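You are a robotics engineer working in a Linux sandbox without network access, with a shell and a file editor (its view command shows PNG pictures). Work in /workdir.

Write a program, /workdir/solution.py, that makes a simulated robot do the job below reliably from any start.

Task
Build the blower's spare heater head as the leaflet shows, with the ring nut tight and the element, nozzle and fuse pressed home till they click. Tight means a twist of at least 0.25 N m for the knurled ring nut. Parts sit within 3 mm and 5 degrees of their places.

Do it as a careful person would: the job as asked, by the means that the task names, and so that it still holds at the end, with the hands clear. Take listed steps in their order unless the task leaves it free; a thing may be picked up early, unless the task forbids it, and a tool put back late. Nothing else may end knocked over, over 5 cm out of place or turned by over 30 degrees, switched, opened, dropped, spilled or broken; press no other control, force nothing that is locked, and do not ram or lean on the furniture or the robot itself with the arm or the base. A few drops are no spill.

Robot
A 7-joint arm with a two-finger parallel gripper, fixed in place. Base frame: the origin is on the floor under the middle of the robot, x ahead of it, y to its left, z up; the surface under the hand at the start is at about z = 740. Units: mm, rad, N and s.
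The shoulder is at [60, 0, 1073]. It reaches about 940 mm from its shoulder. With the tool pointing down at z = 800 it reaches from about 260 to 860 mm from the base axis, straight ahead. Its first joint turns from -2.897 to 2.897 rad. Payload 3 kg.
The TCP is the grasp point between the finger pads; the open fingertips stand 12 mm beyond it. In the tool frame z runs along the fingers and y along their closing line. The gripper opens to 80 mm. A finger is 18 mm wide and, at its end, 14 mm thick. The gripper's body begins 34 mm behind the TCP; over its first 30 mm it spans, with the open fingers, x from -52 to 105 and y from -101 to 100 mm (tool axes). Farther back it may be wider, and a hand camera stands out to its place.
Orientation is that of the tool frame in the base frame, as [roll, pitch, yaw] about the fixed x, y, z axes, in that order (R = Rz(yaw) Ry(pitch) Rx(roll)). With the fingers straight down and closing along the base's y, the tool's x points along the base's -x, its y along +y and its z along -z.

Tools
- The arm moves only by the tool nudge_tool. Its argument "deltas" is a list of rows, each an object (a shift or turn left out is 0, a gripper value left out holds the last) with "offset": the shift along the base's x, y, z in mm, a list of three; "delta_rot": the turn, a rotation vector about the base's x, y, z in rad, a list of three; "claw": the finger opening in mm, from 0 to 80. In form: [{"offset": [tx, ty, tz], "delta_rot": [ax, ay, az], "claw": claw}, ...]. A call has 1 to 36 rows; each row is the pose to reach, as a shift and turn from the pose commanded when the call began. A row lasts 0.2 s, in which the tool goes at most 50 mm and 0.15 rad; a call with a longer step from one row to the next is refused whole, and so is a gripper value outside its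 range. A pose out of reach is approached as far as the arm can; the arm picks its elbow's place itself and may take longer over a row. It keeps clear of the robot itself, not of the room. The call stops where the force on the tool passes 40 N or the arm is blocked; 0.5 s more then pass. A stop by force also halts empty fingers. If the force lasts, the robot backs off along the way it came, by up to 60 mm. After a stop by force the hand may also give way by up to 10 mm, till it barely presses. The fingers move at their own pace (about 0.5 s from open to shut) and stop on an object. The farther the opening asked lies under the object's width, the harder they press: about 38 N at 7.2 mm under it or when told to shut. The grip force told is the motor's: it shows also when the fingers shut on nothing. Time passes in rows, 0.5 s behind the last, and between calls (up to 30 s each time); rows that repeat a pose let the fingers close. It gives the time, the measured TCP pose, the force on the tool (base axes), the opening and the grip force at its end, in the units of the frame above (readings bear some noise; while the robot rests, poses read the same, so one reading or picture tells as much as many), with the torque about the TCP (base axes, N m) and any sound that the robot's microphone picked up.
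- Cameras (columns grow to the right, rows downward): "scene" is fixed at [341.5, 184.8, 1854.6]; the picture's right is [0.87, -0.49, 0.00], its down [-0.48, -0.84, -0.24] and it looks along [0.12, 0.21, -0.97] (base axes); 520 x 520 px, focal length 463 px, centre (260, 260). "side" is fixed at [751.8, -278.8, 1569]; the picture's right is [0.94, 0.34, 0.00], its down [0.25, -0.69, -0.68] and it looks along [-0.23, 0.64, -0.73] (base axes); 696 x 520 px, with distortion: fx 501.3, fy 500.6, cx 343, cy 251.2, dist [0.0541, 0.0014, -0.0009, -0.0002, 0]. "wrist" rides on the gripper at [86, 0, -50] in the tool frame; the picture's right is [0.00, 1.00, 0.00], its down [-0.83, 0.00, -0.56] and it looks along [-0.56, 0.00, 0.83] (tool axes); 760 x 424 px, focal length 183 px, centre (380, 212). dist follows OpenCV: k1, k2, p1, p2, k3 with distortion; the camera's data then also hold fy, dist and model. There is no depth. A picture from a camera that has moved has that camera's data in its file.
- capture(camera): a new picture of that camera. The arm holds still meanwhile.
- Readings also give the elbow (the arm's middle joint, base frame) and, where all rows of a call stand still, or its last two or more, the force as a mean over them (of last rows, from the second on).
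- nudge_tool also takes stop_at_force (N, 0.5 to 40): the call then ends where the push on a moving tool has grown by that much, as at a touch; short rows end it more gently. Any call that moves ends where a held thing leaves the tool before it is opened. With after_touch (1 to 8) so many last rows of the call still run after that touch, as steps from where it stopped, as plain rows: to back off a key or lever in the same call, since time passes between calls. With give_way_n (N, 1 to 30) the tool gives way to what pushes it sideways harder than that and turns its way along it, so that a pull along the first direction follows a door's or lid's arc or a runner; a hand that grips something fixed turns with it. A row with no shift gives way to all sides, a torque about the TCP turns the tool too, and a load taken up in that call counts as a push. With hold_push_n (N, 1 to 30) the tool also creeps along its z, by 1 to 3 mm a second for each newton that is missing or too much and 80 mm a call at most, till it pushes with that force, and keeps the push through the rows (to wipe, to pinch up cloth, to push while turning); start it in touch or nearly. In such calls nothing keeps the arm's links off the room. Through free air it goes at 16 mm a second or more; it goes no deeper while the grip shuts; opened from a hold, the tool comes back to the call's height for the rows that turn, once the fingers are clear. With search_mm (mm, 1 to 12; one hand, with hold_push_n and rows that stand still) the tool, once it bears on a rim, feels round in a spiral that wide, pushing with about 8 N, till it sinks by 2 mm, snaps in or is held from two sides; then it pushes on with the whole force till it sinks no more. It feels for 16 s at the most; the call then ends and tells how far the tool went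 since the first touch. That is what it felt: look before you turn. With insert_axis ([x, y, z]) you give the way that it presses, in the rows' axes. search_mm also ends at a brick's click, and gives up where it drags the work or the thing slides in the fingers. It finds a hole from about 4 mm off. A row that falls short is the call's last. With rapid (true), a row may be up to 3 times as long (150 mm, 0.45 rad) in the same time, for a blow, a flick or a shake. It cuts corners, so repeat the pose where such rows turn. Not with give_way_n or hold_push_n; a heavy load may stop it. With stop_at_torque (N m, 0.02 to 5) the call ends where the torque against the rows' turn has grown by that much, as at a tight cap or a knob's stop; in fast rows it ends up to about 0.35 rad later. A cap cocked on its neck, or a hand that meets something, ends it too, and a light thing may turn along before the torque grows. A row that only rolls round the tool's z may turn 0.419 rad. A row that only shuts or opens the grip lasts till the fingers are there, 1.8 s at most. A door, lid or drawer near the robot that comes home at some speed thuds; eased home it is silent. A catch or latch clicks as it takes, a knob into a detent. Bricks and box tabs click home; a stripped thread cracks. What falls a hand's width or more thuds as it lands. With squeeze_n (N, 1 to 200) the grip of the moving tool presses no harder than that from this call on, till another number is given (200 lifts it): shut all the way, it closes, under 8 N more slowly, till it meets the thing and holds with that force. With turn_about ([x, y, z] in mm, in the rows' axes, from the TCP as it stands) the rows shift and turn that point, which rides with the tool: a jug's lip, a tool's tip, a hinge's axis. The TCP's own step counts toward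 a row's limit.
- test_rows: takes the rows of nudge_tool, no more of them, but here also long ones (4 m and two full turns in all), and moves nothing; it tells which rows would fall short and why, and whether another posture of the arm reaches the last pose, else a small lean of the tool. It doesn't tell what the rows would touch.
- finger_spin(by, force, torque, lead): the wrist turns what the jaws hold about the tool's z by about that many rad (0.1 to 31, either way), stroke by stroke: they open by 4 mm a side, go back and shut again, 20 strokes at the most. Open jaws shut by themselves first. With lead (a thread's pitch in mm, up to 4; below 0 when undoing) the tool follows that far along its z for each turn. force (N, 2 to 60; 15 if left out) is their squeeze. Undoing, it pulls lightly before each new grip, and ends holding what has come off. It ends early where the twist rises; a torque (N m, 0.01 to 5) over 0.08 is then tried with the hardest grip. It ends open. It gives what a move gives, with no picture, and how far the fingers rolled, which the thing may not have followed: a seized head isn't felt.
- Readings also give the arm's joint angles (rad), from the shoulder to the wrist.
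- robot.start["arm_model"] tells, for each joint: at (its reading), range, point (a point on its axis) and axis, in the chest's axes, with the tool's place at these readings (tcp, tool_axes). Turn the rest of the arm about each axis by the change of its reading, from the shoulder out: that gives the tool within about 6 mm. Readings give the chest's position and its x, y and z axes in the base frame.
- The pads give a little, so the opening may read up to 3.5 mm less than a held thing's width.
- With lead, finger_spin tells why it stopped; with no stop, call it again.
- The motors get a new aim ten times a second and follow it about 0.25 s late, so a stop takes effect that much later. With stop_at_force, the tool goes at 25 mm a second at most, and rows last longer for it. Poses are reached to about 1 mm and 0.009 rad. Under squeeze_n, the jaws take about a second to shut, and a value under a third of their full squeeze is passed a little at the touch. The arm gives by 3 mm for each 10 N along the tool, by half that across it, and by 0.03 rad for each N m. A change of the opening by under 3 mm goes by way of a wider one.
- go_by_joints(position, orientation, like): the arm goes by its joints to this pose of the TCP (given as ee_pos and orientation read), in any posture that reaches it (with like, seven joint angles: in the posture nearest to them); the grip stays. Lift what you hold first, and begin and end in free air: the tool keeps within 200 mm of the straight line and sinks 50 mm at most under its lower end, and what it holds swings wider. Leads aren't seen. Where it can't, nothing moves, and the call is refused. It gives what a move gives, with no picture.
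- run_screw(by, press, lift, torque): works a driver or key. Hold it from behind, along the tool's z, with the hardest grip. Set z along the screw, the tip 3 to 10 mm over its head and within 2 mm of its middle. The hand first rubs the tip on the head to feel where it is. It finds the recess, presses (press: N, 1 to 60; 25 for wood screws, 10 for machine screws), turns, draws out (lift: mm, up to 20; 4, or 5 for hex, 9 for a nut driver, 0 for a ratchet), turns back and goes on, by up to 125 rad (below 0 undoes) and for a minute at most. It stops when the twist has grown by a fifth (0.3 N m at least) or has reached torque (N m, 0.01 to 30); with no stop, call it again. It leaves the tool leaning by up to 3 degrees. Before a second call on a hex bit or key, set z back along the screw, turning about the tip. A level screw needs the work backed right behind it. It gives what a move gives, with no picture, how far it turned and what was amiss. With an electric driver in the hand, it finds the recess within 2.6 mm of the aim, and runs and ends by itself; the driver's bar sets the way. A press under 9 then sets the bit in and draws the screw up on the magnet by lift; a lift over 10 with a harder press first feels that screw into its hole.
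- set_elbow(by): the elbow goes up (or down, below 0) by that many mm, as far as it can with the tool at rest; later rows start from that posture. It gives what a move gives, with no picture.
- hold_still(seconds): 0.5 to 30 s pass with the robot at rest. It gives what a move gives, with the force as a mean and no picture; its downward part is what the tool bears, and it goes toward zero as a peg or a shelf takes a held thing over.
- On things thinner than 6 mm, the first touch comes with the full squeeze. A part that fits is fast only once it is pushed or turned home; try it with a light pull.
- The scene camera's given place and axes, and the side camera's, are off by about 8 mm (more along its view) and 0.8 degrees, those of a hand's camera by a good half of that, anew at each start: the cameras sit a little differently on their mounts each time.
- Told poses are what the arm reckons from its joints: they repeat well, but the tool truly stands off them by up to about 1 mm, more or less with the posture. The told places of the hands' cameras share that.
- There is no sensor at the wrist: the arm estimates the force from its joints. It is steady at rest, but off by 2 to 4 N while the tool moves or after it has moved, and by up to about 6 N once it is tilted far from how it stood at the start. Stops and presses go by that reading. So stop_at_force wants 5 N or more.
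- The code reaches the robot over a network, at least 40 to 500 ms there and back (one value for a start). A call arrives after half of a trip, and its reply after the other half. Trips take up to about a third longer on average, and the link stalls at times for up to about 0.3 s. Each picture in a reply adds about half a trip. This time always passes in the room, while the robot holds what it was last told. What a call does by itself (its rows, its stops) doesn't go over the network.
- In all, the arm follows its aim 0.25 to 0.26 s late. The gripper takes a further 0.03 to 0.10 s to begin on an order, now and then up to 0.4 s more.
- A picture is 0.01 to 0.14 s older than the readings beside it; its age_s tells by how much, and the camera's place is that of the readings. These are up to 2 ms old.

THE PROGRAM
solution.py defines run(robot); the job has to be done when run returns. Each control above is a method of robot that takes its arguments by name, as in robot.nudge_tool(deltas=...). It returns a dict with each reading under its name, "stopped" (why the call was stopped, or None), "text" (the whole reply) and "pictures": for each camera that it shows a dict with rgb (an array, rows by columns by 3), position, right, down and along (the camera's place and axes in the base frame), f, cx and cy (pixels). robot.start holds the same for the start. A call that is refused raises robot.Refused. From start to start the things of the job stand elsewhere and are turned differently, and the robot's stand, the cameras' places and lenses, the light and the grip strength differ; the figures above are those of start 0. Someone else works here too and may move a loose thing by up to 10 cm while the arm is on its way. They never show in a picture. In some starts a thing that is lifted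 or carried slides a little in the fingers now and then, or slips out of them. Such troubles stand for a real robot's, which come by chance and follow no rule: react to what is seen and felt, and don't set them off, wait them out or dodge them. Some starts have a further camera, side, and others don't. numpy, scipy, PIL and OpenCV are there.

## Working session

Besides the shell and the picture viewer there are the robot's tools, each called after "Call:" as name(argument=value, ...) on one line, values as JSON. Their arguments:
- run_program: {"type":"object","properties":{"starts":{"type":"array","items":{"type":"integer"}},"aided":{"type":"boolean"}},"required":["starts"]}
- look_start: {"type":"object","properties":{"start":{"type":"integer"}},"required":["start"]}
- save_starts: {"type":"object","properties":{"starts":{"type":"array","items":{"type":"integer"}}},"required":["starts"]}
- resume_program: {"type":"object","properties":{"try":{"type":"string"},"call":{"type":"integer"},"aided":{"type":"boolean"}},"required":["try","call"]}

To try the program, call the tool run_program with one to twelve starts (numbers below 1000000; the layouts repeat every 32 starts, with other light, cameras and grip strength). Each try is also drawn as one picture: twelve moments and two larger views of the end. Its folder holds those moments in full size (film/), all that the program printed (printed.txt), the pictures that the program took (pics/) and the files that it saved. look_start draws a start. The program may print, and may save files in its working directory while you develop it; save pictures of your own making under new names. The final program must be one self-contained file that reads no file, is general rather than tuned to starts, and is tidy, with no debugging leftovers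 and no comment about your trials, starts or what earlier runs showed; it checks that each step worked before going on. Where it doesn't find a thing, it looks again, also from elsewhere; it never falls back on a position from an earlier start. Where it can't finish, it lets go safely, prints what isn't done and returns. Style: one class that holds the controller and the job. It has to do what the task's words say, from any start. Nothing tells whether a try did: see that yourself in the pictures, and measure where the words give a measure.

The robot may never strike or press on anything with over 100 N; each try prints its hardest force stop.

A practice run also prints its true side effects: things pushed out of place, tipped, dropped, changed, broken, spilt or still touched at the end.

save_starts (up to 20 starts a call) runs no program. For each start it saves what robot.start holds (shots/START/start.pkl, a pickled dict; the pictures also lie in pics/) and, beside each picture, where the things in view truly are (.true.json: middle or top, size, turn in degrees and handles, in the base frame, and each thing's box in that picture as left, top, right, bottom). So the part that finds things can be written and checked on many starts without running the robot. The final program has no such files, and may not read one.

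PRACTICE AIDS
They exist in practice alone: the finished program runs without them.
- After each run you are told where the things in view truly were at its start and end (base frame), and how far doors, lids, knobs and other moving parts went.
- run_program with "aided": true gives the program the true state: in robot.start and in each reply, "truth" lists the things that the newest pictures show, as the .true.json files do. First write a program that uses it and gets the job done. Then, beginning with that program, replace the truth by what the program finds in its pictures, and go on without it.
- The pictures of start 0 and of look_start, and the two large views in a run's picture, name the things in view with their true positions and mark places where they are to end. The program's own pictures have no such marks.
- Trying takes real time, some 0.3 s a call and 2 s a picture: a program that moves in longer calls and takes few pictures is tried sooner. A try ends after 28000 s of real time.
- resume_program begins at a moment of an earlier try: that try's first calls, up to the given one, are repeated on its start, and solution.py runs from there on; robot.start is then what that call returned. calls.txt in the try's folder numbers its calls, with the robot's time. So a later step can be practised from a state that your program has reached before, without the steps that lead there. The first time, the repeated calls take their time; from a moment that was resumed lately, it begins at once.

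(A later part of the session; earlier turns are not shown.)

View /workdir/v/a.png

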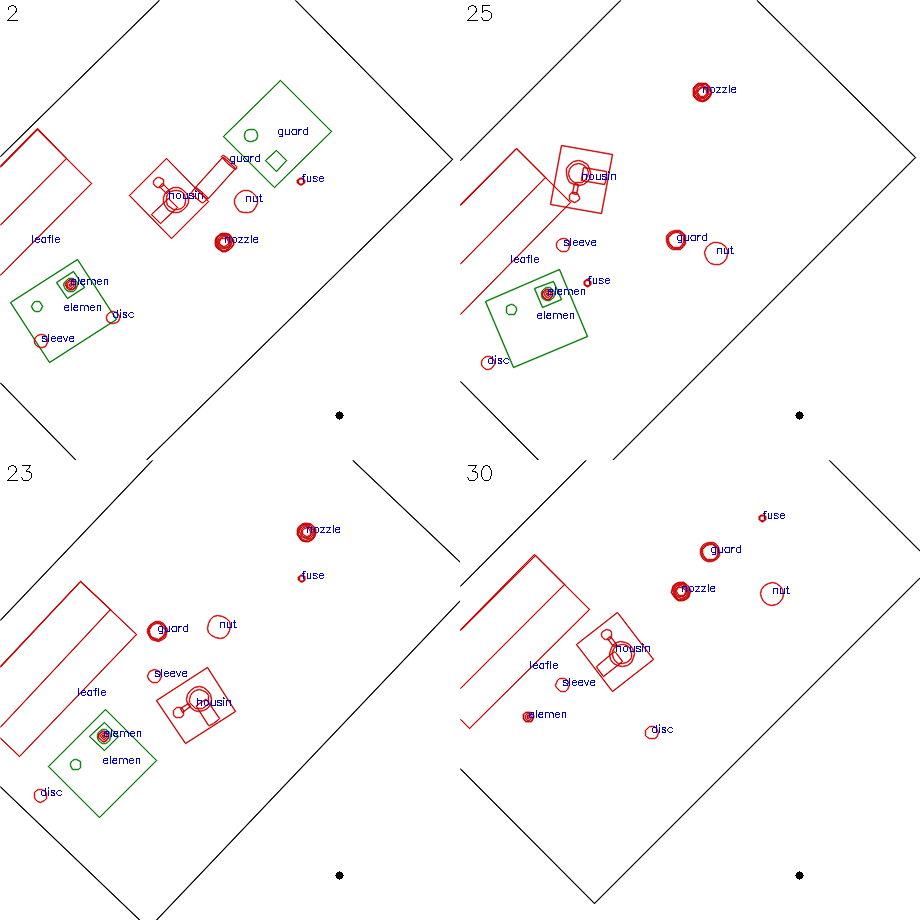

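```bash
cd /workdir; wc -l src/*.py dev/hooks.py dev/trace.py; cat src/a_geom.py src/b1_model.py
```

```text
  115 src/a_geom.py
  278 src/b1_model.py
  139 src/b2_arm.py
  133 src/c_table.py
  160 src/d_find.py
  300 src/f_control.py
  126 src/g_look.py
  178 src/h_job.py
  382 src/i_work.py
    4 src/z_run.py
   26 dev/hooks.py
   63 dev/trace.py
 1904 total
"""Builds the blower's spare heater head: element, sleeve, disc, guard, ring nut, nozzle, fuse.

Lengths are in mm and angles in rad, in the robot's base frame unless said otherwise.
"""
import contextlib
import copy
import functools
import itertools
from types import SimpleNamespace as Record

import cv2
import numpy as np
from scipy import ndimage
from scipy.optimize import least_squares
from scipy.spatial.transform import Rotation

UP = np.array([0.0, 0.0, 1.0])
TOOL_DOWN = np.diag([-1.0, 1.0, -1.0])
TABLE_Z = 740.0
TABLE_HALF = np.array([400.0, 600.0])
SEEN = 0.33                                 # the least support of an outline that is really there


# ---------------------------------------------------------------- geometry

def unit(v):
    return v / np.maximum(np.linalg.norm(v, axis=-1, keepdims=True), 1e-9)


def rot(vector):
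    return Rotation.from_rotvec(vector).as_matrix()


def rot_vector(R):
    return Rotation.from_matrix(R).as_rotvec()


def rot_z(angle):
    return rot(np.multiply.outer(angle, UP))


def wrap(angle, period=2 * np.pi):
    return (angle + period / 2) % period - period / 2


def heading(angle):
    return np.stack([np.cos(angle), np.sin(angle), np.zeros_like(angle)], -1)


def at_height(point, z):
    return np.array([point[0], point[1], z], float)


def swing(a, b):
    """The shortest turn that takes direction a to direction b, as a rotation vector."""
    axis = np.cross(a, b)
    return unit(axis) * np.arctan2(np.linalg.norm(axis), np.dot(a, b))


def tool_axes(side, lean=0.0):
    """Hand leaning toward the compass angle `side`, camera on top (below if lean < 0)."""
    return rot_z(side) @ rot([0.0, lean, 0.0]) @ TOOL_DOWN


def grid(*axes):
    return np.stack(np.meshgrid(*axes, indexing="ij"), -1).reshape(-1, len(axes))


# ---------------------------------------------------------------- pictures

def make_view(picture):
    """A pinhole view with log colours; o and A are the camera's place and axes."""
    K = np.array([[picture["f"], 0, picture["cx"] - 0.5],
                  [0, picture.get("fy", picture["f"]), picture["cy"] - 0.5], [0, 0, 1.0]])
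    rgb = np.ascontiguousarray(picture["rgb"]).astype(np.float32)
    if picture.get("dist") is not None:
        rgb = cv2.undistort(rgb, K, np.array(picture["dist"], float))
    A = Rotation.from_matrix(np.stack([picture[k] for k in ("right", "down", "along")], 1))
    return Record(log=np.log(rgb + 8), soft=cv2.GaussianBlur(rgb, (0, 0), 0.6), K=K, A=A.as_matrix(),
                  o=np.array(picture["position"], float), free=(rgb.max(2) > 0).astype(np.float32), maps={})


def project(view, points):
    h = (points - view.o) @ (view.A @ view.K.T)
    return h[..., :2] / np.maximum(h[..., 2:], 1e-3)


def rays(view, pixels):
    pixels = np.asarray(pixels, float)
    return np.concatenate([pixels, np.ones_like(pixels[..., :1])], -1) @ np.linalg.inv(view.K).T @ view.A.T


def onto_level(view, pixels, z):
    d = rays(view, pixels)
    return view.o + d * (z - view.o[2]) / d[..., 2:]


def sample(image, pixels):
    """Bilinear samples of an image at an array of pixel places (0 outside)."""
    flat = np.clip(pixels.reshape(-1, 2), -9, 9999).astype(np.float32)
    padded = np.pad(flat, ((0, -len(flat) % 512 + 512), (0, 0))).reshape(-1, 512, 2)
    values = cv2.remap(image, padded, None, cv2.INTER_LINEAR)
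    return values.reshape((-1,) + image.shape[2:])[:len(flat)].reshape(pixels.shape[:-1] + image.shape[2:])


def tones(log):
    """Brightness, redness and blueness of log colours."""
    r, g, b = np.moveaxis(log, -1, 0)
    return np.stack([(r + g + b) / 3, r - g, b - g], -1)


def plan_points(centre, yaw, half, cell, z=TABLE_Z):
    """A level grid of points round `centre`; the first index runs along the heading `yaw`."""
    a, b = (np.arange(-(h // cell), h // cell + 1) * cell for h in np.broadcast_to(half, 2))
    return at_height(centre, z) + a[:, None, None] * heading(yaw) + b[None, :, None] * heading(yaw + np.pi / 2)


# ---------------------------------------------------------------- poses and solids

def pose(p, R=np.eye(3)):
    return Record(p=np.asarray(p, float), R=np.asarray(R, float))


def compose(a, b):
    return pose(a.p + a.R @ b.p, a.R @ b.R)


def inverse(a):
    return pose(-a.R.T @ a.p, a.R.T)


def between(a, b, t):
    return pose(a.p + t * (b.p - a.p), rot(t * rot_vector(b.R @ a.R.T)) @ a.R)


def lifted(frame, by):
    return pose(frame.p + by * UP, frame.R)


def turned(frame, angle):
    return pose(frame.p, frame.R @ rot_z(angle))


def gap(a, b):
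    """How far two poses are apart, a radian counting as 100 mm."""
    return np.linalg.norm(a.p - b.p) + 100 * np.linalg.norm(rot_vector(a.R @ b.R.T))


def yaw_of(frame):
    return np.arctan2(frame.R[1, 0], frame.R[0, 0])


def tilt_of(frame):
    return np.arccos(np.clip(frame.R[2, 2], -1, 1))


def lean_of(grip):
    """How the hand leans against the axis of a part that has this pose in the tool frame."""
    return np.arctan2(grip.R[0, 2], -grip.R[2, 2])


def block(centre, half, turn=(0, 0, 0), round=False):
    """A box, or a cylinder along its own z."""
    return Record(p=np.array(centre, float), R=rot(turn), half=np.array(half, float), round=round)


def column(foot, radius, z0, z1):
    return block(at_height(foot, (z0 + z1) / 2), [radius, radius, (z1 - z0) / 2], round=True)


def placed(frame, solids):
    return [Record(p=frame.p + frame.R @ s.p, R=frame.R @ s.R, half=s.half, round=s.round) for s in solids]


def distance(solid, points):
    d = np.abs((points - solid.p) @ solid.R)
    if solid.round:
        d = np.stack([np.hypot(d[..., 0], d[..., 1]), d[..., 2]], -1) - solid.half[1:]
    else:
        d = d - solid.half
    return np.sqrt((np.maximum(d, 0) ** 2).sum(-1)) + np.minimum(d.max(-1), 0)


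def clearance(solids, points, radii=0.0, cap=40.0):
    """For each set of points (first index) the least distance to the solids, up to `cap`."""
    least = np.full(len(points), cap)
    middle = (points.max(1) + points.min(1)) / 2
    reach = (np.linalg.norm(points - middle[:, None], axis=2) + radii).max(1)
    for solid in solids:
        near = np.flatnonzero(distance(solid, middle) - reach < least)
        if len(near):
            least[near] = np.minimum(least[near], (distance(solid, points[near]) - radii).min(1))
    return least


def hidden(solids, eye, points, margin):
    """Which points the solids, grown by `margin`, hide from the eye."""
    behind = np.zeros(len(points), bool)
    for solid in solids:
        a, d, half = (eye - solid.p) @ solid.R, (points - eye) @ solid.R + 1e-9, solid.half + margin
        enter, leave = np.sort([(-half - a) / d, (half - a) / d], axis=0)
        enter, leave = np.maximum(enter.max(1), 0), np.minimum(leave.min(1), 1)
        if solid.round:
            square, along = (d[:, :2] ** 2).sum(1), d[:, :2] @ a[:2]
            root = np.sqrt(np.maximum(along ** 2 - square * (a[:2] @ a[:2] - half[0] ** 2), 0))
            enter, leave = np.maximum(enter, (-along - root) / square), np.minimum(leave, (root - along) / square)
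        behind |= enter < leave
    return behind


# ---------------------------------------------------------------- the things and their shapes

def ring(radius, z, count=8, centre=(0, 0)):
    return at_height(centre, z) + radius * heading((np.arange(count) + 0.5) * 2 * np.pi / count)


def rod(z0, z1, count=6):
    return np.linspace(z0, z1, count)[:, None] * UP


def circle(radius, z, centre=(0, 0)):
    """An edge as rows of a point and its tangent."""
    points = ring(radius, z, int(np.clip(2.2 * radius, 24 if radius > 6 else 10, 44)), centre)
    return np.hstack([points, unit(np.cross(UP, points - at_height(centre, z)))])


def segment(a, b, count):
    return np.hstack([np.linspace(a, b, count), np.tile(unit(b - a), (count, 1))])


def rectangle(half, z, count, centre=(0, 0)):
    corners = at_height(centre, z) + np.array([(-1, -1, 0), (1, -1, 0), (1, 1, 0), (-1, 1, 0)]) * [*half, 0]
    return np.vstack([segment(a + 0.07 * (b - a), b + 0.07 * (a - b), count)
                      for a, b in zip(corners, np.roll(corners, -1, 0))])


def shape(solids, edges, probes, **more):
    """A thing: its solids, its crisp edges, and (colour, weight, points) that tell it from the rest."""
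    return Record(**{**dict(solids=solids, inner=solids, edges=np.vstack(edges), probes=probes, walls=[],
                            core=np.array([solids[0].p]), postures=[]), **more})


def round_part(profile, rims, probes, lying=None, bore=0.0):
    """A part given by its outer (radius, height) profile from the foot up and its visible rims."""
    profile = np.array(profile, float)
    radius, length = profile.max(0)
    walls = [(a, b) for a, b in zip(profile, profile[1:]) if b[1] > a[1]]
    outer, inner = [], []
    for a, b in walls:
        steps = np.linspace(a, b, 2 + int(abs(a[0] - b[0]) // 4))
        for (r0, z0), (r1, z1) in zip(steps, steps[1:]):
            outer.append(column((0, 0), max(r0, r1), z0, z1))
            inner.append(column((0, 0), min(r0, r1), z0, z1))
    postures = [(np.eye(3), 0.0, probes)]
    if lying:
        postures += [(rot_z(yaw) @ rot([0, np.pi / 2, 0]), radius, lying) for yaw in np.arange(24) * np.pi / 12]
    skin = [ring(r, z, 12) for a, b in walls for r, z in np.linspace(a, b, 2 + int((b[1] - a[1]) // 15))]
    pieces = [np.vstack(skin)]
    if bore:
        hoops = np.stack([ring(r, z, 16) for r in (bore, radius) for z in (0, length)], 1)
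        pieces = np.hstack([hoops, np.roll(hoops, 1, 0)])
    return shape(outer, [circle(*rim) for rim in rims], probes, inner=inner, walls=walls, postures=postures, pieces=pieces,
                 waist=max(walls, key=lambda wall: min(wall[0][0], wall[1][0]) * (wall[1][1] - wall[0][1])),
                 radius=radius, length=length, core=rod(0.3 * length, 0.8 * length, 3), skin=np.vstack(skin))


def turning(thing):
    thing.postures = [(rot_z(yaw), 0.0, thing.probes) for yaw in np.arange(72) * np.pi / 36]
    return thing


def flanks(offset, z0, z1):
    return np.vstack([rod(z0, z1, 4) + [0, side * offset, 0] for side in (-1, 1)])


def board(fixtures, edges):
    tops = np.array([solid.p + solid.half * [0.6, 0, 1] * [side, 1, 1] for solid in fixtures for side in (-1, 1)])
    return turning(shape([block([0, 0, 4.5], [100, 90, 4.5])] + fixtures, [rectangle((100, 90), 9, 14)] + edges,
                         [("green", 0.8, rectangle((90, 80), 9, 5)[:, :3]), ("tan", 0.3, tops),
                          ("green", -0.8, rectangle((110, 100), 9, 5)[:, :3])]))


def leaflet():
    """The leaning sheet and the space behind it, from the middle of its lower edge; x points back."""
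    slope = rot([0, 0.48 - np.pi / 2, 0])
    margin = grid((8, 24, 70, 130), (-200, -30, 30, 200), [0.0]) @ slope.T
    beside = np.vstack([grid([-14], np.linspace(-195, 195, 10), [0.0]), grid((5, 20, 35), (-224, 224), [0.0])])
    return turning(shape([block(slope @ [148, 0, -30], [149, 211, 30], [0, 0.48 - np.pi / 2, 0]),
                          block([140, 0, 100], [52, 211, 100])],
                         [np.kron(np.eye(2), slope).dot(rectangle((148, 210), 0, 20, (148, 0)).T).T],
                         [("pale", 1.0, margin), ("pale", -1.0, beside)]))


def housing():
    bolts = grid((-61, 61), (-51, 51), [15.0])
    plate = np.array([(45, 30, 12), (20, 50, 12), (-60, 25, 12), (-62, -25, 12), (65, -33, 12), (68, 15, 12)])
    thing = turning(shape(
        [block([0, 0, 6], [75, 65, 6]), column(TOWER, 31, 12, 55), column(TOWER, 24.4, 55, 76),
         column(HOLDER, 12.7, 12, 45.5), block([25, -10, 26], [12, 5, 14]),
         block([-15, 30, 34], [16, 16, 29], [np.pi / 2, 0, 0], round=True)],
        [rectangle((75, 65), 12, 12), rectangle((33.5, 6.5), 12, 5, (0, -55)), circle(24.45, 76, TOWER),
         circle(17, 74.6, TOWER), circle(12.8, 45.5, HOLDER), circle(8.1, 44, HOLDER)]
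        + [circle(4.3, 15.5, bolt) for bolt in bolts],
        [("light", 0.5, ring(21.5, 76, 10, TOWER)), ("light", -0.6, plate), ("light", 0.3, bolts),
         ("tan", 0.4, grid((-28, -10, 10, 28), [-55], [12.0]))]))
    thing.inner = [s for s in thing.solids[:2] + thing.solids[4:]] + [column(TOWER, 24.4, 55, 74), column(HOLDER, 12.7, 12, 43.5)]
    return thing


TOWER = np.array([-15.0, -10.0, 0.0])       # places on the housing, from the middle of its foot
HOLDER = np.array([46.0, -10.0, 0.0])
SHAPES = {
    "leaflet": leaflet(),
    "element board": board([block([50, 45, 17], [25, 25, 8]), column((50, 45), 17, 25, 35),
                            column((-50, 45), 13, 9, 29)], [circle(13, 29, (-50, 45))]),
    "guard board": board([block([-50, -45, 17], [19, 19, 8]), column((-50, 45), 16.5, 9, 31)],
                         [circle(16.5, 31, (-50, 45)), rectangle((19, 19), 25, 4, (-50, -45))]),
    "housing": housing(),
    "sleeve": round_part(
        [(16.6, 0), (16.6, 91)], [(16.6, 0), (16.6, 91), (13.4, 91), (13.4, 0)],
        [("amber", 0.7, rod(10, 60)), ("amber", 0.6, ring(15, 90)), ("amber", -0.5, ring(27, 91))],
        [("amber", 1.0, rod(5, 86)), ("amber", -1.0, flanks(25, 10, 80))]),
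    "nozzle": round_part(
        [(22.4, 0), (22.9, 19), (10.6, 40), (10.4, 52)], [(22.4, 0), (10.4, 52), (8.7, 52)],
        [("copper", 0.7, ring(17, 26)), ("copper", 0.4, ring(9, 50)), ("copper", -0.7, ring(33, 12))],
        [("copper", 0.5, rod(5, 47)), ("copper", 0.5, flanks(16, 4, 18)), ("copper", -1.0, flanks(22, 42, 54))]),
    "fuse": round_part(
        [(7, 0), (7, 8.4), (8, 8.4), (8, 38.8), (7, 40)], [(7, 0), (8, 8.4), (8, 38.8)],
        [("blue", 1.0, rod(20, 40)), ("blue", -0.6, ring(16, 40))],
        [("blue", 1.0, rod(14, 37)), ("tan", 0.3, rod(2, 6, 2)), ("blue", -1.0, flanks(15, 10, 40))]),
    "guard": round_part(
        [(24.5, 0), (24.5, 4), (21.8, 4), (21.8, 105.3), (19.4, 105.3), (19.4, 121)],
        [(24.5, 0), (24.5, 4), (21.7, 105.3), (19.3, 120.8), (17.2, 120.9)],
        [("light", 1.0, ring(19, 121, 12)), ("light", -1.0, ring(10, 121))],
        [("light", 1.2, np.vstack([rod(5, 116), flanks(10, 10, 110)])), ("light", -1.2, flanks(29, 10, 110))]),
    "element": round_part(
        [(8, 0), (8, 9.7), (12.55, 9.7), (12.55, 98), (10.6, 101.6), (2.9, 101.6), (2.9, 115), (1.5, 118)],
        [(12.55, 9.7), (10.6, 101.6), (2.9, 101.6), (1.5, 117.7)],
        [("pale", 0.7, ring(7, 102, 6)), ("pale", 0.4, rod(50, 95)), ("pale", -1.0, ring(22, 102))],
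        [("pale", 0.8, rod(14, 98)), ("pale", -1.2, flanks(21, 15, 95))]),
    "disc": round_part(
        [(16, 0), (16, 11)], [(15.9, 0.2), (16, 11), (3.3, 10.9)],
        [("pale", 1.3, np.vstack([ring(14, 11), ring(5, 11, 4)])), ("pale", -1.3, ring(24, 10))]),
    "nut": round_part(
        [(28.5, 0), (28.5, 20.6)], [(28.4, 0), (28.2, 20.3), (22.3, 20.3)],
        [("light", -2.0, ring(26, 18, 12)), ("light", 1.4, ring(39, 12, 12)), ("light", 0.6, ring(6, 6, 4))],
        bore=22.0),
}
NUT_REST = 70.0                             # the height at which the nut lies on the thread's start
ELEMENT_STAND = pose([50, 45, 11])          # where the element stands on its board


def fitting(on, place, mouth, firm, width, grips, click=0.0, release=None):
    """How a part goes on.

    It goes onto the thing `on`, which it meets at the height `mouth`, and its foot ends at `place` on the housing.
    Down to the height `firm` it is fed in with a firm grip. From there it is pressed home with up to `click` newtons,
    or it is held slackly down to `release`, so that the stiff arm can't lever the element out of its socket.
    The grips are given as (lean in degrees, height of the TCP, its distance from the axis).
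    """
    return Record(on=on, seat=pose(place), mouth=mouth, firm=firm, width=width, click=click, release=release or place[2],
                  hands=[pose([out * np.sign(lean), 0, height], tool_axes(0.0, np.radians(lean)))
                         for lean, height, out in grips])


def upended(name, frame):
    return compose(frame, pose(SHAPES[name].length * UP, rot([np.pi, 0, 0])))


def long_grips(height):
    return [(lean, height, 0) for lean in (0, 20, -20, 35, -35, -50, -65)] + [
        (lean, height - 4, out) for lean in (70, -80, 90) for out in (0, 4)]


FITTINGS = {                                # in the leaflet's order
    "element": fitting("housing", TOWER + 54 * UP, 76, 57.5, 25.6, long_grips(90)[:1] + long_grips(93)[1:], click=14.0),
    "sleeve": fitting("element", TOWER + 64 * UP, 172, 167, 33, long_grips(68), release=115),
    "disc": fitting("element", TOWER + 156 * UP, 172, 169.5, 32,
                    [(0, 13.5, 0), (20, 16, -3), (-20, 16, -3), (35, 16.5, -1), (-35, 16.5, -1)], release=169.5),
    "guard": fitting("sleeve", TOWER + 76 * UP, 172, 145, 44, long_grips(94)[:1] + long_grips(97)[1:], release=80),
    "nut": fitting("guard", TOWER + 64 * UP, 197, 0, 57, [(50, 18, 3), (50, 22, 3), (42, 18, 3), (42, 22, 2)]),
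    "nozzle": fitting("guard", TOWER + 181 * UP, 197, 192.5, 46,
                      [(0, 21, 0), (20, 22, 0), (-20, 22, 0), (35, 20, 0), (-35, 20, 0), (70, 15, 0), (90, 14, 0)],
                      click=22.0),
    "fuse": fitting("housing", HOLDER + 31 * UP, 46, 35, 16,
                    [(50, 36, 0), (60, 36, 0), (-35, 36, 0), (-45, 36, 0), (40, 36, 0), (-25, 36, 0),
                     (-45, 35, 8.5), (-55, 35, 8.5), (70, 35, 8), (74, 42, 3)], click=12.0),
}
NUT_HOLDS = [pose([out, 0, height], tool_axes(0.0, np.radians(lean)))       # the hand on the seated nut
             for lean, height, out in ((76, 19, 5), (73, 24, 7), (80, 14, 5))]
TURNS = np.arange(24) * np.pi / 12
RESTS = ((0.0, 0.0), (np.pi / 2, 4.0), (-np.pi / 2, 4.0), (np.pi, 8.0))      # how a part is tipped at rest, and the cost
PECKS = np.vstack([np.zeros((2, 3)), ring(0.7, 0, 4), ring(1.3, 0, 7), ring(2.0, 0, 9)])
```

```bash
cd /workdir; cat src/h_job.py
```

```text
    # ---- choosing grips

    def seat(self, name, height=None):
        """The pose of a part on the housing, at its final height unless another is given."""
        place = FITTINGS[name].seat.p
        return compose(self.things["housing"], pose(place if height is None else at_height(place, height)))

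    def resting(self, name):
        """Where a part comes to rest when it is put on: the nut stops at the start of its thread."""
        return self.seat(name, NUT_REST if name == "nut" else None)

    def on_stack(self, name, frame):
        """Whether a part with that pose is in line with its place on the housing."""
        return "housing" in self.things and np.linalg.norm((frame.p - self.seat(name).p)[:2]) < 9

    @staticmethod
    def turns(name):
        """The turns about its axis at which a part fits: the element's two pins allow only two."""
        return np.array([0, np.pi]) if name == "element" else TURNS

    def awkwardness(self, tools, lifts, opening, skip=(), close=()):
        """A cost for working at each tool pose and straight above it; infinite where it can't be done.

        The things named in `close` are measured well, so the hand may come nearer to them, as to the ground.
        """
        p, R = np.array([tool.p for tool in tools]), np.array([tool.R for tool in tools])
        solids = self.obstacles([*skip, *close])
        ground = [s for s in solids if s.p[2] + s.half[2] < TABLE_Z + 11 and s.R[2, 2] > 0.99]
        rest = [s for s in solids if not any(s is g for g in ground)]
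        near = [solid for name in close for solid in placed(self.things[name], SHAPES[name].solids)]
        points = p[:, None] + hand_points(opening) @ R.swapaxes(1, 2)
        room = np.minimum(20 * clearance(ground, points), 10 * clearance(near, points))
        for lift in np.linspace(0, lifts[-1], 2 + int(lifts[-1] // 20)):
            room = np.minimum(room, np.minimum(clearance(rest, points + lift * UP), 10 * clearance(near, points + lift * UP)))
        cost, slack, fit = np.full(len(p), np.inf), np.ones(len(p)), np.flatnonzero(room > 2.5)
        if len(fit):
            q = None
            for lift in lifts:
                q, play = postures(self.arm, p[fit], R[fit]) if q is None else settle_arm(
                    self.arm, q, p[fit] + lift * UP, R[fit], 7)
                slack[fit] = np.minimum(slack[fit], play)
                room[fit] = np.minimum(room[fit], clearance(solids + near, arm_spheres(self.arm, q), self.arm.radii) - 3)
            twist = to_polar(self.arm, p, R)[:, 5]
            cost = np.maximum(16 - room, 0) ** 2 / 30 + 40 * np.maximum(0.3 - slack, 0) ** 2 + 0.1 * np.abs(twist - 0.9)
            cost[(room <= 2.5) | (slack < 0.04)] = np.inf
        return cost

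    def placings(self, name, grip, turns):
        """Tool poses that put a part, so gripped, on the housing at each turn about its axis, and their costs."""
        fitting = FITTINGS[name]
        low = self.seat(name, self.release_height(name, grip))
        tools = [compose(turned(low, turn), inverse(grip)) for turn in turns]
        rise = self.seat(name, fitting.mouth + 25).p[2] - low.p[2]
        return tools, self.awkwardness(tools, (0, rise), fitting.width + 9, close=["housing"] + self.fitted)

    def release_height(self, name, grip):
        """The height at which the hand lets go: the nut slides the last of its way down the guard."""
        if name != "nut":
            return FITTINGS[name].release
        heights = np.arange(NUT_REST, 197.0)
        hand = (hand_points(FITTINGS[name].width) - grip.p) @ grip.R
        room = clearance(placed(pose(76 * UP), SHAPES["guard"].solids), hand + heights[:, None, None] * UP)
        return heights[min(np.flatnonzero(room < 4).max(initial=0) + 1, len(heights) - 1)]

    def plan_grasp(self, name):
        """The tool pose at which to take the part so that it can also be fitted, or None."""
        best, least = None, np.inf
        for rank, hand in enumerate(FITTINGS[name].hands):
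            for frame in self.readings(name) if 0.25 * rank < least else ():
                tools = [compose(turned(frame, turn), hand) for turn in TURNS]
                cost = self.awkwardness(tools, (0, 60), self.approach_opening(name), skip=[name]) + 0.25 * rank
                if cost.min() < least:
                    fitting = self.placings(name, inverse(hand), TURNS)[1]
                    cost += np.minimum(fitting, np.roll(fitting, 12)) if name == "element" else fitting.min()
                    if cost.min() < least:
                        best, least = Record(frame=frame, tool=tools[cost.argmin()], cost=cost.min()), cost.min()
        return best

    def readings(self, name):
        """The poses that describe a part as it lies: the plain sleeve has a foot at either end."""
        frame = self.things[name]
        return [frame, upended(name, frame)] if name == "sleeve" else [frame]

    def plan_handling(self, name):
        """Any good way to take a part that can't be fitted straight away, so as to set it down better; or None."""
        frame, opening, thing = self.things[name], self.approach_opening(name), SHAPES[name]
        (_, low), (_, high) = thing.waist
        heights = np.linspace(low, high, 3 + int((high - low) // 16))[1:-1]
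        options = []
        for lean, height, back in grid(np.radians([0, 20, 35, 50, 70, 90, 110, 130, 155, 180]), heights, (0, 4, 8.5)):
            for R in tool_axes(0.0, lean), tool_axes(0.0, -lean):
                hand = pose(height * UP - back * R[:, 2], R)
                if clearance(thing.solids, (hand.p + hand_points(opening) @ R.T)[None])[0] > 2.5:
                    strain = 0.25 * back + abs(height - thing.length / 2) / 25
                    options += [(tool, strain, hand) for tool in (compose(turned(frame, turn), hand) for turn in TURNS)
                                if tool.R[2, 2] < -0.5 and abs(tool.R[2, 1]) < 0.5]
        cost = self.awkwardness([tool for tool, _, _ in options], (0, 60), opening, skip=[name])
        cost += [strain for _, strain, _ in options]
        best, least, tried = None, np.inf, []
        for k in np.argsort(cost):
            tool, _, hand = options[k]
            if cost[k] < least and len(tried) < 16 and not any(hand is other for other in tried):
                tried.append(hand)
                total = cost[k] + self.plan_rest(name, inverse(hand)).cost
                if total < least:
                    best, least = Record(frame=frame, tool=tool, cost=total), total
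        return best

    def plan_rest(self, name, grip):
        """The tool pose that sets a part, so gripped, down on a free spot; upright if that can be done."""
        points = self.table_points(25.0)[4:-4, 4:-4].reshape(-1, 3)
        merit = (clearance(self.solids([name]), points[:, None] + 5 * UP, cap=130.0)
                 - 0.3 * np.abs(np.linalg.norm((points - self.arm.shoulder)[:, :2], axis=1) - 540))
        skin = SHAPES[name].skin @ grip.R.T + grip.p
        tools, penalties = [], []
        for _ in range(3):
            spot = points[merit.argmax()]
            for (tip, penalty), side in itertools.product(RESTS[name == "element":], TURNS):
                R = tool_axes(side, lean_of(grip) + tip)
                if R[2, 2] < 0.2:
                    tools.append(pose(spot - at_height(skin.mean(0) @ R.T, (skin @ R[2]).min()), R))
                    penalties.append(penalty + (130 - merit.max()) / 25)
            merit[np.linalg.norm(points - spot, axis=1) < 110] = -1000
        cost = self.awkwardness(tools, (0, 60), self.approach_opening(name), skip=[name]) + penalties
        return Record(tool=tools[cost.argmin()], cost=cost.min())

    @staticmethod
    def approach_opening(name):
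        return FITTINGS[name].width + 13.0

    def nut_hold(self, hold, side):
        return compose(pose(self.seat("nut").p, rot_z(side)), hold)

    def plan_strokes(self):
        """How to hold the nut and between which sides of the tower the hand can turn it, or None."""
        sides = self.bearing(self.seat("nut").p) + np.linspace(0.5, 2 * np.pi - 0.5, 76)
        best, merit = None, -np.inf
        for rank, hold in enumerate(NUT_HOLDS):
            tools = [self.nut_hold(hold, side) for side in sides]
            cost = self.awkwardness([lifted(tool, -1) for tool in tools], (0, 65, 130), 78.0, skip=["nut"],
                                    close=["housing", "guard"])
            q, _ = postures(self.arm, np.array([tool.p for tool in tools]), np.array([tool.R for tool in tools]))
            smooth = np.abs(np.diff(q, axis=0)).max(1) < 0.3
            for low, count in itertools.product(range(len(sides)), range(2, 22)):
                if low + count < len(sides) and smooth[low:low + count].all():
                    value = np.log(count) - 0.45 * cost[low:low + count + 1].max() - 0.15 * rank
                    if value > merit:
                        best, merit = Record(hold=hold, first=sides[low + count], last=sides[low]), value
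        return best

    def workability(self, frame):
        """A cost for turning the nut and fitting the fuse if the housing stood at that pose."""
        trial = copy.copy(self)
        trial.things = {name: place for name, place in self.things.items() if name not in FITTINGS}
        trial.things["housing"], trial.fitted = frame, ["guard", "nut", "nozzle"]
        trial.things["guard"] = trial.seat("guard")
        plan = trial.plan_strokes()
        cost = 20.0 if plan is None else 1 / (plan.first - plan.last)
        trial.things.update({name: trial.seat(name) for name in trial.fitted})
        for _ in range(2):
            cost += min(10.0, *(trial.placings("fuse", inverse(hand), TURNS)[1].min() for hand in FITTINGS["fuse"].hands[:6]))
            trial.put("housing", turned(trial.things["housing"], -0.08))
        return cost

    def plan_housing(self):
        """A better pose for the housing within a small shift and turn, or None if it will do as it stands."""
        frame, best = self.things["housing"], None
        least = self.workability(frame) - 2
        rim = np.vstack([rectangle((78, 68), z, 8)[:, :3] for z in (4, 12)])
        for pull, turn in ((36, 0), (0, -0.3), (0, 0.35), (36, -0.3), (36, 0.35)) if least > 2.5 else ():
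            goal = turned(pose(frame.p - pull * heading(self.bearing(frame.p)), frame.R), turn)
            swept = np.array([place.p + rim @ place.R.T for place in (between(frame, goal, t) for t in (0.5, 1))])
            if clearance(self.solids(["housing"]), swept).min() > 3:
                cost = self.workability(goal) + 0.3 * (turn != 0)
                if cost < least:
                    best, least = goal, cost
        return best
```

```bash
cd /workdir; cat src/i_work.py src/z_run.py
```

```text
    # ---- taking parts and setting them down

    def confirm(self, name, view, slack=1.0):
        """Measures a thing again in one view; False if it isn't where it was, None if the view can't tell."""
        found = self.fit(name, self.things[name], [view], [slack, slack, 0.1, 1e-4, 1e-4, 0.004 * (name == "housing")])
        if found.count < (35 if name == "housing" else 20):
            return None
        if found.support > SEEN:
            self.put(name, found.frame)
        return bool(found.support > SEEN)

    def confirm_stack(self, top, view):
        """Measures the housing and a part on it again in one view; False unless that bears their place out."""
        seen = [self.confirm("housing", view, 1.5)]
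        if top != "housing":
            seen.append(self.confirm(top, view, 0.4 if seen[0] else 1.5))
        if seen == [None, True]:
            self.follow_part(top)
        return True in seen and False not in seen

    def follow_part(self, name):
        """Shifts the housing to where a part on it has just been measured."""
        measured, base = self.things[name], self.things["housing"]
        self.put("housing", pose(base.p + (measured.p - self.seat(name).p) * [1, 1, 0], base.R))
        self.things[name] = measured

    def height_of(self, name, views):
        """The height of a fitted part's foot on the housing, or None if the views don't show it."""
        found = max((self.fit(name, lifted(self.seat(name), by), views, [0.5, 0.5, 2, 1e-4, 1e-4, 1e-4]) for by in (0, 5)),
                    key=lambda other: other.support)
        return found.frame.p[2] - self.things["housing"].p[2] if found.support > SEEN else None

    def take(self, name, grasp):
        """Grips a part and lifts it, unless it has moved or is missed."""
        hand, opening = compose(inverse(grasp.frame), grasp.tool), self.approach_opening(name)
        self.things[name] = grasp.frame
        rise = 60.0
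        if self.on_stack(name, grasp.frame):
            rise = max(rise, self.seat(name, FITTINGS[name].mouth + 25).p[2] - grasp.frame.p[2])
        if not self.travel(lifted(grasp.tool, rise), opening) or self.confirm(name, self.glance()) is False:
            return
        tool = compose(self.things[name], hand)
        self.line(lifted(tool, rise))
        if self.line(tool, 5.0, stop_at_force=7):
            self.set_fingers(0.0, squeeze_n=200)
        if not self.holds(name):
            self.set_fingers(opening)
            self.shift(rise * UP, 10.0)
            return
        grip = compose(inverse(self.tool), self.things[name])
        axis = unit(grip.R[:, 2] * [1, 0, 1])
        self.held, self.grip = name, pose(grip.p * [1, 0, 1], rot(swing(grip.R[:, 2], axis)) @ grip.R)
        del self.things[name]
        self.shift(rise * UP, 6.0)
        self.keeps_hold(self.glance())

    def keeps_hold(self, view):
        """Measures how the held part sits in the fingers, or notes that it is gone."""
        if self.width > 5:
            self.measure_grip(view)
            return True
        self.note_loss()
        return False

    def note_loss(self):
        """The part has left the fingers: it is to be looked for below them."""
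        name, frame, self.held = self.held, compose(self.tool, self.grip), None
        self.last_seen[name] = frame.p
        if self.on_stack(name, frame):
            self.things[name] = self.resting(name)
        self.set_fingers(self.approach_opening(name))

    def let_go(self, rise):
        """Opens the fingers and rises clear of the part."""
        name = self.held
        self.shift(max(self.tool.p[2] - self.aim.p[2] - 0.5, 0) * UP, free=False)
        self.things[name], self.held = compose(self.tool, self.grip), None
        self.set_fingers(FITTINGS[name].width + 9)
        self.shift(rise * UP, 12.0)

    def set_down(self):
        """Puts the held part down on a free spot."""
        for _ in range(3):
            rest = self.plan_rest(self.held, self.grip)
            if not np.isfinite(rest.cost):
                break
            arrived = self.travel(lifted(rest.tool, 45))
            if not self.keeps_hold(self.glance()):
                return
            if arrived:
                lowest = (self.load() @ self.tool.R[2]).min() + self.tool.p[2]
                self.shift((TABLE_Z + 6 - lowest) * UP, 5.0, stop_at_force=6, free=False)
                self.shift(-8 * UP, 1.0, stop_at_force=5, free=False)
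                return self.let_go(60.0)
        raise Trouble(f"the {self.held} can't be set down")

    # ---- putting parts on

    def foot(self):
        """Where the held part's foot is, from its place on the housing."""
        return compose(self.tool, self.grip).p - self.seat(self.held, 0).p

    def line_up(self):
        """Brings the held part over its place and measures both; gives the part's pose there, or None."""
        name, fitting = self.held, FITTINGS[self.held]
        turns, inspected = self.turns(name), False
        for _ in range(5):
            tools, cost = self.placings(name, self.grip, turns)
            cost += 0.25 * np.array([np.linalg.norm(rot_vector(tool.R @ self.aim.R.T)) for tool in tools])
            if not np.isfinite(cost.min()):
                return None
            turn = turns[cost.argmin()]
            arrived = self.travel(compose(turned(self.seat(name, fitting.mouth + 32), turn), inverse(self.grip)))
            view = self.glance()
            if not self.keeps_hold(view):
                return None
            if arrived and (self.confirm_stack(fitting.on, view) or inspected):
                part = turned(self.seat(name, 0), turn)
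                if fitting.on != "housing":
                    part.p = at_height(self.things[fitting.on].p, part.p[2])
                if gap(compose(self.tool, self.grip), lifted(part, fitting.mouth + 32)) < 12:
                    return part
            else:
                self.inspect("housing")
                inspected = True
        return None

    def sink(self, height, step, axis=None):
        """Lowers the held part's foot to that height, steering it toward the point `axis`; False if it catches."""
        by = (height - self.foot()[2]) * UP
        if axis is not None:
            off = (axis - compose(self.tool, self.grip).p)[:2]
            by[:2] = unit(off) * max(0.7 * np.linalg.norm(off) - 0.12, 0)
        return self.shift(by, step, stop_at_force=5, free=False) and self.foot()[2] < height + 1.2

    def feed(self, part):
        """Feeds the held part down as far as a firm grip takes it, feeling round where it catches; False if it sticks."""
        name, fitting, snaps = self.held, FITTINGS[self.held], self.snaps
        end = fitting.firm or self.release_height(name, self.grip)
        self.line(compose(lifted(part, fitting.mouth + 14), inverse(self.grip)), 5.0, stop_at_force=8)
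        pecks, offset = iter(PECKS), np.zeros(3)
        while self.foot()[2] > end + 1.2 and self.holds(name) and not (fitting.click and self.snaps > snaps):
            if not self.sink(max(self.foot()[2] - 4, end), 1.0, part.p + offset):
                before, offset = offset, next(pecks, None)
                if offset is None:
                    return False
                self.shift(at_height(offset - before, self.tool.p[2] - self.aim.p[2] + 2), 2.0)
        return self.holds(name)

    def press(self, force, way):
        """Pushes down in small steps, no harder than `force` and no farther than `way`; True if something clicks."""
        snaps, end = self.snaps, self.tool.p[2] - way
        while self.snaps == snaps and self.tool.p[2] - self.aim.p[2] < force / 2.5 and self.tool.p[2] > end:
            self.shift(-UP, free=False)
        self.shift(-UP, free=False)
        return self.snaps > snaps

    def insert(self):
        """Puts the held part on the housing; True if it is seen to have gone home."""
        name, fitting, snaps = self.held, FITTINGS[self.held], self.snaps
        part = self.line_up()
        if part is None:
            return False
        done = self.feed(part)
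        if done and fitting.click:
            done = self.snaps > snaps or self.press(fitting.click, self.foot()[2] - fitting.seat.p[2] + 4)
        elif done and fitting.release < fitting.firm:
            self.set_fingers(0.0, squeeze_n=2)
            if self.sink(fitting.firm - 20, 1.5):
                self.sink(fitting.release, 3.0)
        rise = fitting.mouth + 25 - self.foot()[2]
        if not done:
            if not self.holds(name):
                self.note_loss()
            self.shift(rise * UP, 4.0, free=False)
            return False
        self.let_go(rise)
        self.things[name] = self.resting(name)
        view = self.glance()
        self.confirm("housing", view)
        return bool(self.confirm(name, view, 0.6))

    def clicks_missing(self, *more):
        return sum(FITTINGS[name].click > 0 for name in [*self.fitted, *more]) - self.snaps + self.pops

    def is_home(self, name):
        """Whether a part, as last measured, lies in its place."""
        off, fitting = self.things[name].p - self.resting(name).p, FITTINGS[name]
        return (np.hypot(*off[:2]) < 3 and abs(off[2]) < 2.5 and tilt_of(self.things[name]) < 0.08
                and not (fitting.click and self.clicks_missing(name) > 0))

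    def poke(self, name):
        """Presses a fitted part home again with a fingertip."""
        top, options = self.seat(name).p + SHAPES[name].length * UP, []
        for lean, opening, tip in (((0.7, 0.0, (-9, 0, 12)), (-0.6, 0.0, (9, 0, 12))) if name == "fuse" else
                                   ((0.0, 60.0, (0, 39.5, 12)),)):
            options += [pose(top - R @ tip, R) for R in (tool_axes(side, lean) for side in TURNS)]
        inside = ["guard"] * (name == "element")
        cost = self.awkwardness([lifted(tool, 4) for tool in options], (0, 45), opening, skip=inside,
                                close=[part for part in ["housing", *self.fitted] if part not in inside])
        if np.isfinite(cost.min()):
            hand = compose(inverse(self.things["housing"]), options[cost.argmin()])
            if self.travel(lifted(options[cost.argmin()], 45), opening) and self.confirm("housing", self.glance()):
                self.line(lifted(compose(self.things["housing"], hand), 5), 3.0, stop_at_force=5)
                self.press(FITTINGS[name].click, 9.0)
                self.shift(45 * UP, 5.0)

    def secure(self):
        """Presses home again whatever was heard to come loose."""
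        within_reach = [name for name in self.fitted if FITTINGS[name].click and (name != "element" or "nozzle" not in self.fitted)]
        for name in within_reach[::-1] * 2:
            if self.clicks_missing() > 0:
                self.poke(name)
        if self.clicks_missing() > 0:
            raise Trouble("a part has come loose and can't be pressed home again")

    def fit_part(self, name):
        """Takes a part and puts it on, gripping it anew or finding it again as often as that needs."""
        failures = 0
        for _ in range(16):
            if self.held is None:
                self.inspect(name)
                if self.is_home(name):
                    break
                grasp = self.plan_grasp(name) or self.plan_handling(name)
                if grasp is None:
                    raise Trouble(f"the hand can't get at the {name}")
                self.take(name, grasp)
                failures = 0
            elif not np.isfinite(self.placings(name, self.grip, self.turns(name))[1].min()) or (
                    failures >= 2 and name != "element"):
                self.set_down()
            elif self.insert():
                break
            else:
                failures += 1
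        else:
            raise Trouble(f"the {name} can't be put on")
        self.things[name] = self.resting(name)
        self.fitted.append(name)
        self.secure()

    # ---- the ring nut

    def nut_hand(self, plan, side):
        """The hand's pose at that side of a stroke, which follows the thread."""
        return lifted(self.nut_hold(plan.hold, side), (side - plan.last) / np.pi)

    def turn_hand(self, plan, start, end, step=0.12, **options):
        sides = np.linspace(start, end, 2 + int(abs(end - start) / step))[1:]
        return self.send([self.nut_hand(plan, side) for side in [*sides, end]], **options)

    def stroke(self, plan):
        """One turn of the nut with a light grip, which slips before it can drag the housing."""
        self.set_fingers(0.0, squeeze_n=12)
        done = self.holds("nut") and self.turn_hand(plan, plan.first, plan.last, free=False)
        self.set_fingers(76.0)
        return done and self.turn_hand(plan, plan.last, plan.first, 0.14)

    def wrench(self, plan):
        """A short twist with a hard grip, bearing down on the housing; gives the most torque that the nut took.

        The torque shows in how far the arm lags behind its aim.
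        """
        self.set_fingers(0.0, squeeze_n=200)
        height, start, side, torques = self.aim.p[2] - 2.5, self.tool, plan.first, []
        self.shift(-2.5 * UP, free=False)
        for side in np.arange(plan.first - 0.03, max(plan.first - 0.13, plan.last - 0.01), -0.03):
            goal = self.nut_hold(plan.hold, side)
            self.line(pose(at_height(goal.p, height), goal.R), free=False)
            torques.append((plan.first - side + rot_vector(self.tool.R @ start.R.T)[2] - 0.006) / 0.03)
            if not 0.15 < torques[-1] < 0.6:
                break
        self.shift(2.5 * UP, free=False)
        self.set_fingers(76.0)
        self.turn_hand(plan, side, plan.first)
        return max(torques)

    def reach_nut(self, plan):
        """Brings the open fingers down round the nut; False if the housing isn't where it was."""
        if not self.travel(lifted(self.nut_hand(plan, plan.first), 130), 76.0):
            return False
        for height in (12, 0):
            if not (self.confirm_stack("guard", self.glance())
                    and self.line(lifted(self.nut_hand(plan, plan.first), height), 5.0, stop_at_force=8)):
                return False
        return True

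    def run_down(self, plan):
        """Turns the nut down its thread till it takes a firm twist; False if it doesn't."""
        left = np.pi * (self.things["nut"].p[2] - self.seat("nut").p[2])
        while left > -10 and self.stroke(plan):
            left -= plan.first - plan.last
            if left < 1 and self.wrench(plan) > 0.4:
                return True
        return False

    def tighten(self):
        """Screws the nut down, and makes sure by feel and by its height that it is tight."""
        for _ in range(4):
            plan = self.plan_strokes()
            if plan is None:
                raise Trouble("the hand can't get at the ring nut")
            firm = self.reach_nut(plan) and self.run_down(plan)
            self.shift(max(self.seat("nut").p[2] + 150 - self.aim.p[2], 0) * UP, 12.0)
            self.confirm("guard", self.glance(), 3.0)
            self.follow_part("guard")
            height = self.height_of("nut", self.inspect("housing"))
            self.things["nut"] = self.seat("nut", height or NUT_REST)
            self.secure()
            if firm and height and height < FITTINGS["nut"].seat.p[2] + 1.5:
                return
        raise Trouble("the ring nut can't be tightened")

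    # ---- the job

    def move_housing(self, goal):
        """Slides the bare housing to that pose by its neck."""
        hands = [pose(TOWER + 70 * UP, tool_axes(side)) for side in TURNS]
        cost = sum(self.awkwardness([compose(frame, hand) for hand in hands], (0, 60), 64.0, skip=["housing"])
                   for frame in (self.things["housing"], goal))
        hand = hands[cost.argmin()]
        if not (np.isfinite(cost.min()) and self.travel(lifted(compose(self.things["housing"], hand), 60), 64.0)
                and self.confirm("housing", self.glance(), 1.5)):
            return
        if self.line(compose(self.things["housing"], hand), 5.0, stop_at_force=7):
            self.set_fingers(0.0, squeeze_n=200)
            self.shift(2 * UP, free=False)
            self.line(lifted(compose(goal, hand), 2), 2.0, free=False)
            self.put("housing", compose(pose(at_height(self.tool.p, self.aim.p[2] - 2), self.tool.R), inverse(hand)))
            self.shift(-2 * UP, free=False)
            self.set_fingers(64.0)
        self.shift(60 * UP, 10.0)

    def arrange_housing(self):
        """Draws the housing a little nearer or turns it a little if the hand couldn't work at it as it stands."""
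        goal = self.plan_housing()
        for _ in range(2) if goal else ():
            self.move_housing(goal)
            self.inspect("housing")
            if not 9 < gap(self.things["housing"], goal) < 65:
                return

    def check(self):
        """A last look, which also takes the hand clear."""
        views = self.inspect("housing")
        for name in ("nut", "nozzle", "fuse"):
            height = self.height_of(name, views)
            if height and abs(height - FITTINGS[name].seat.p[2]) > 3:
                raise Trouble(f"the {name} isn't in its place")
        self.secure()

    def build(self):
        self.first_look()
        self.survey()
        self.arrange_housing()
        for name in FITTINGS:
            self.fit_part(name)
            self.done.append(name)
            if name == "nut":
                self.tighten()
                self.done.append("tightening")
        self.check()
        self.done.append("last check")

    def withdraw(self):
        """Sets down what is held, opens the hand and takes it up out of the way."""
        with contextlib.suppress(Trouble, self.robot.Refused):
            if self.held is not None:
                self.set_down()
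            self.set_fingers(max(self.opening, self.width))
            self.travel(lifted(self.aim, np.clip(1050 - self.aim.p[2], 0, 150)))

    def work(self):
        try:
            self.build()
            print("The heater head is built.")
        except (Trouble, self.robot.Refused) as trouble:
            self.withdraw()
            left = [step for step in (*FITTINGS, "tightening", "last check") if step not in self.done]
            print(f"Stopped because {trouble}. Not done: {', '.join(left)}.")


def run(robot):
    HeaterHead(robot).work()
```

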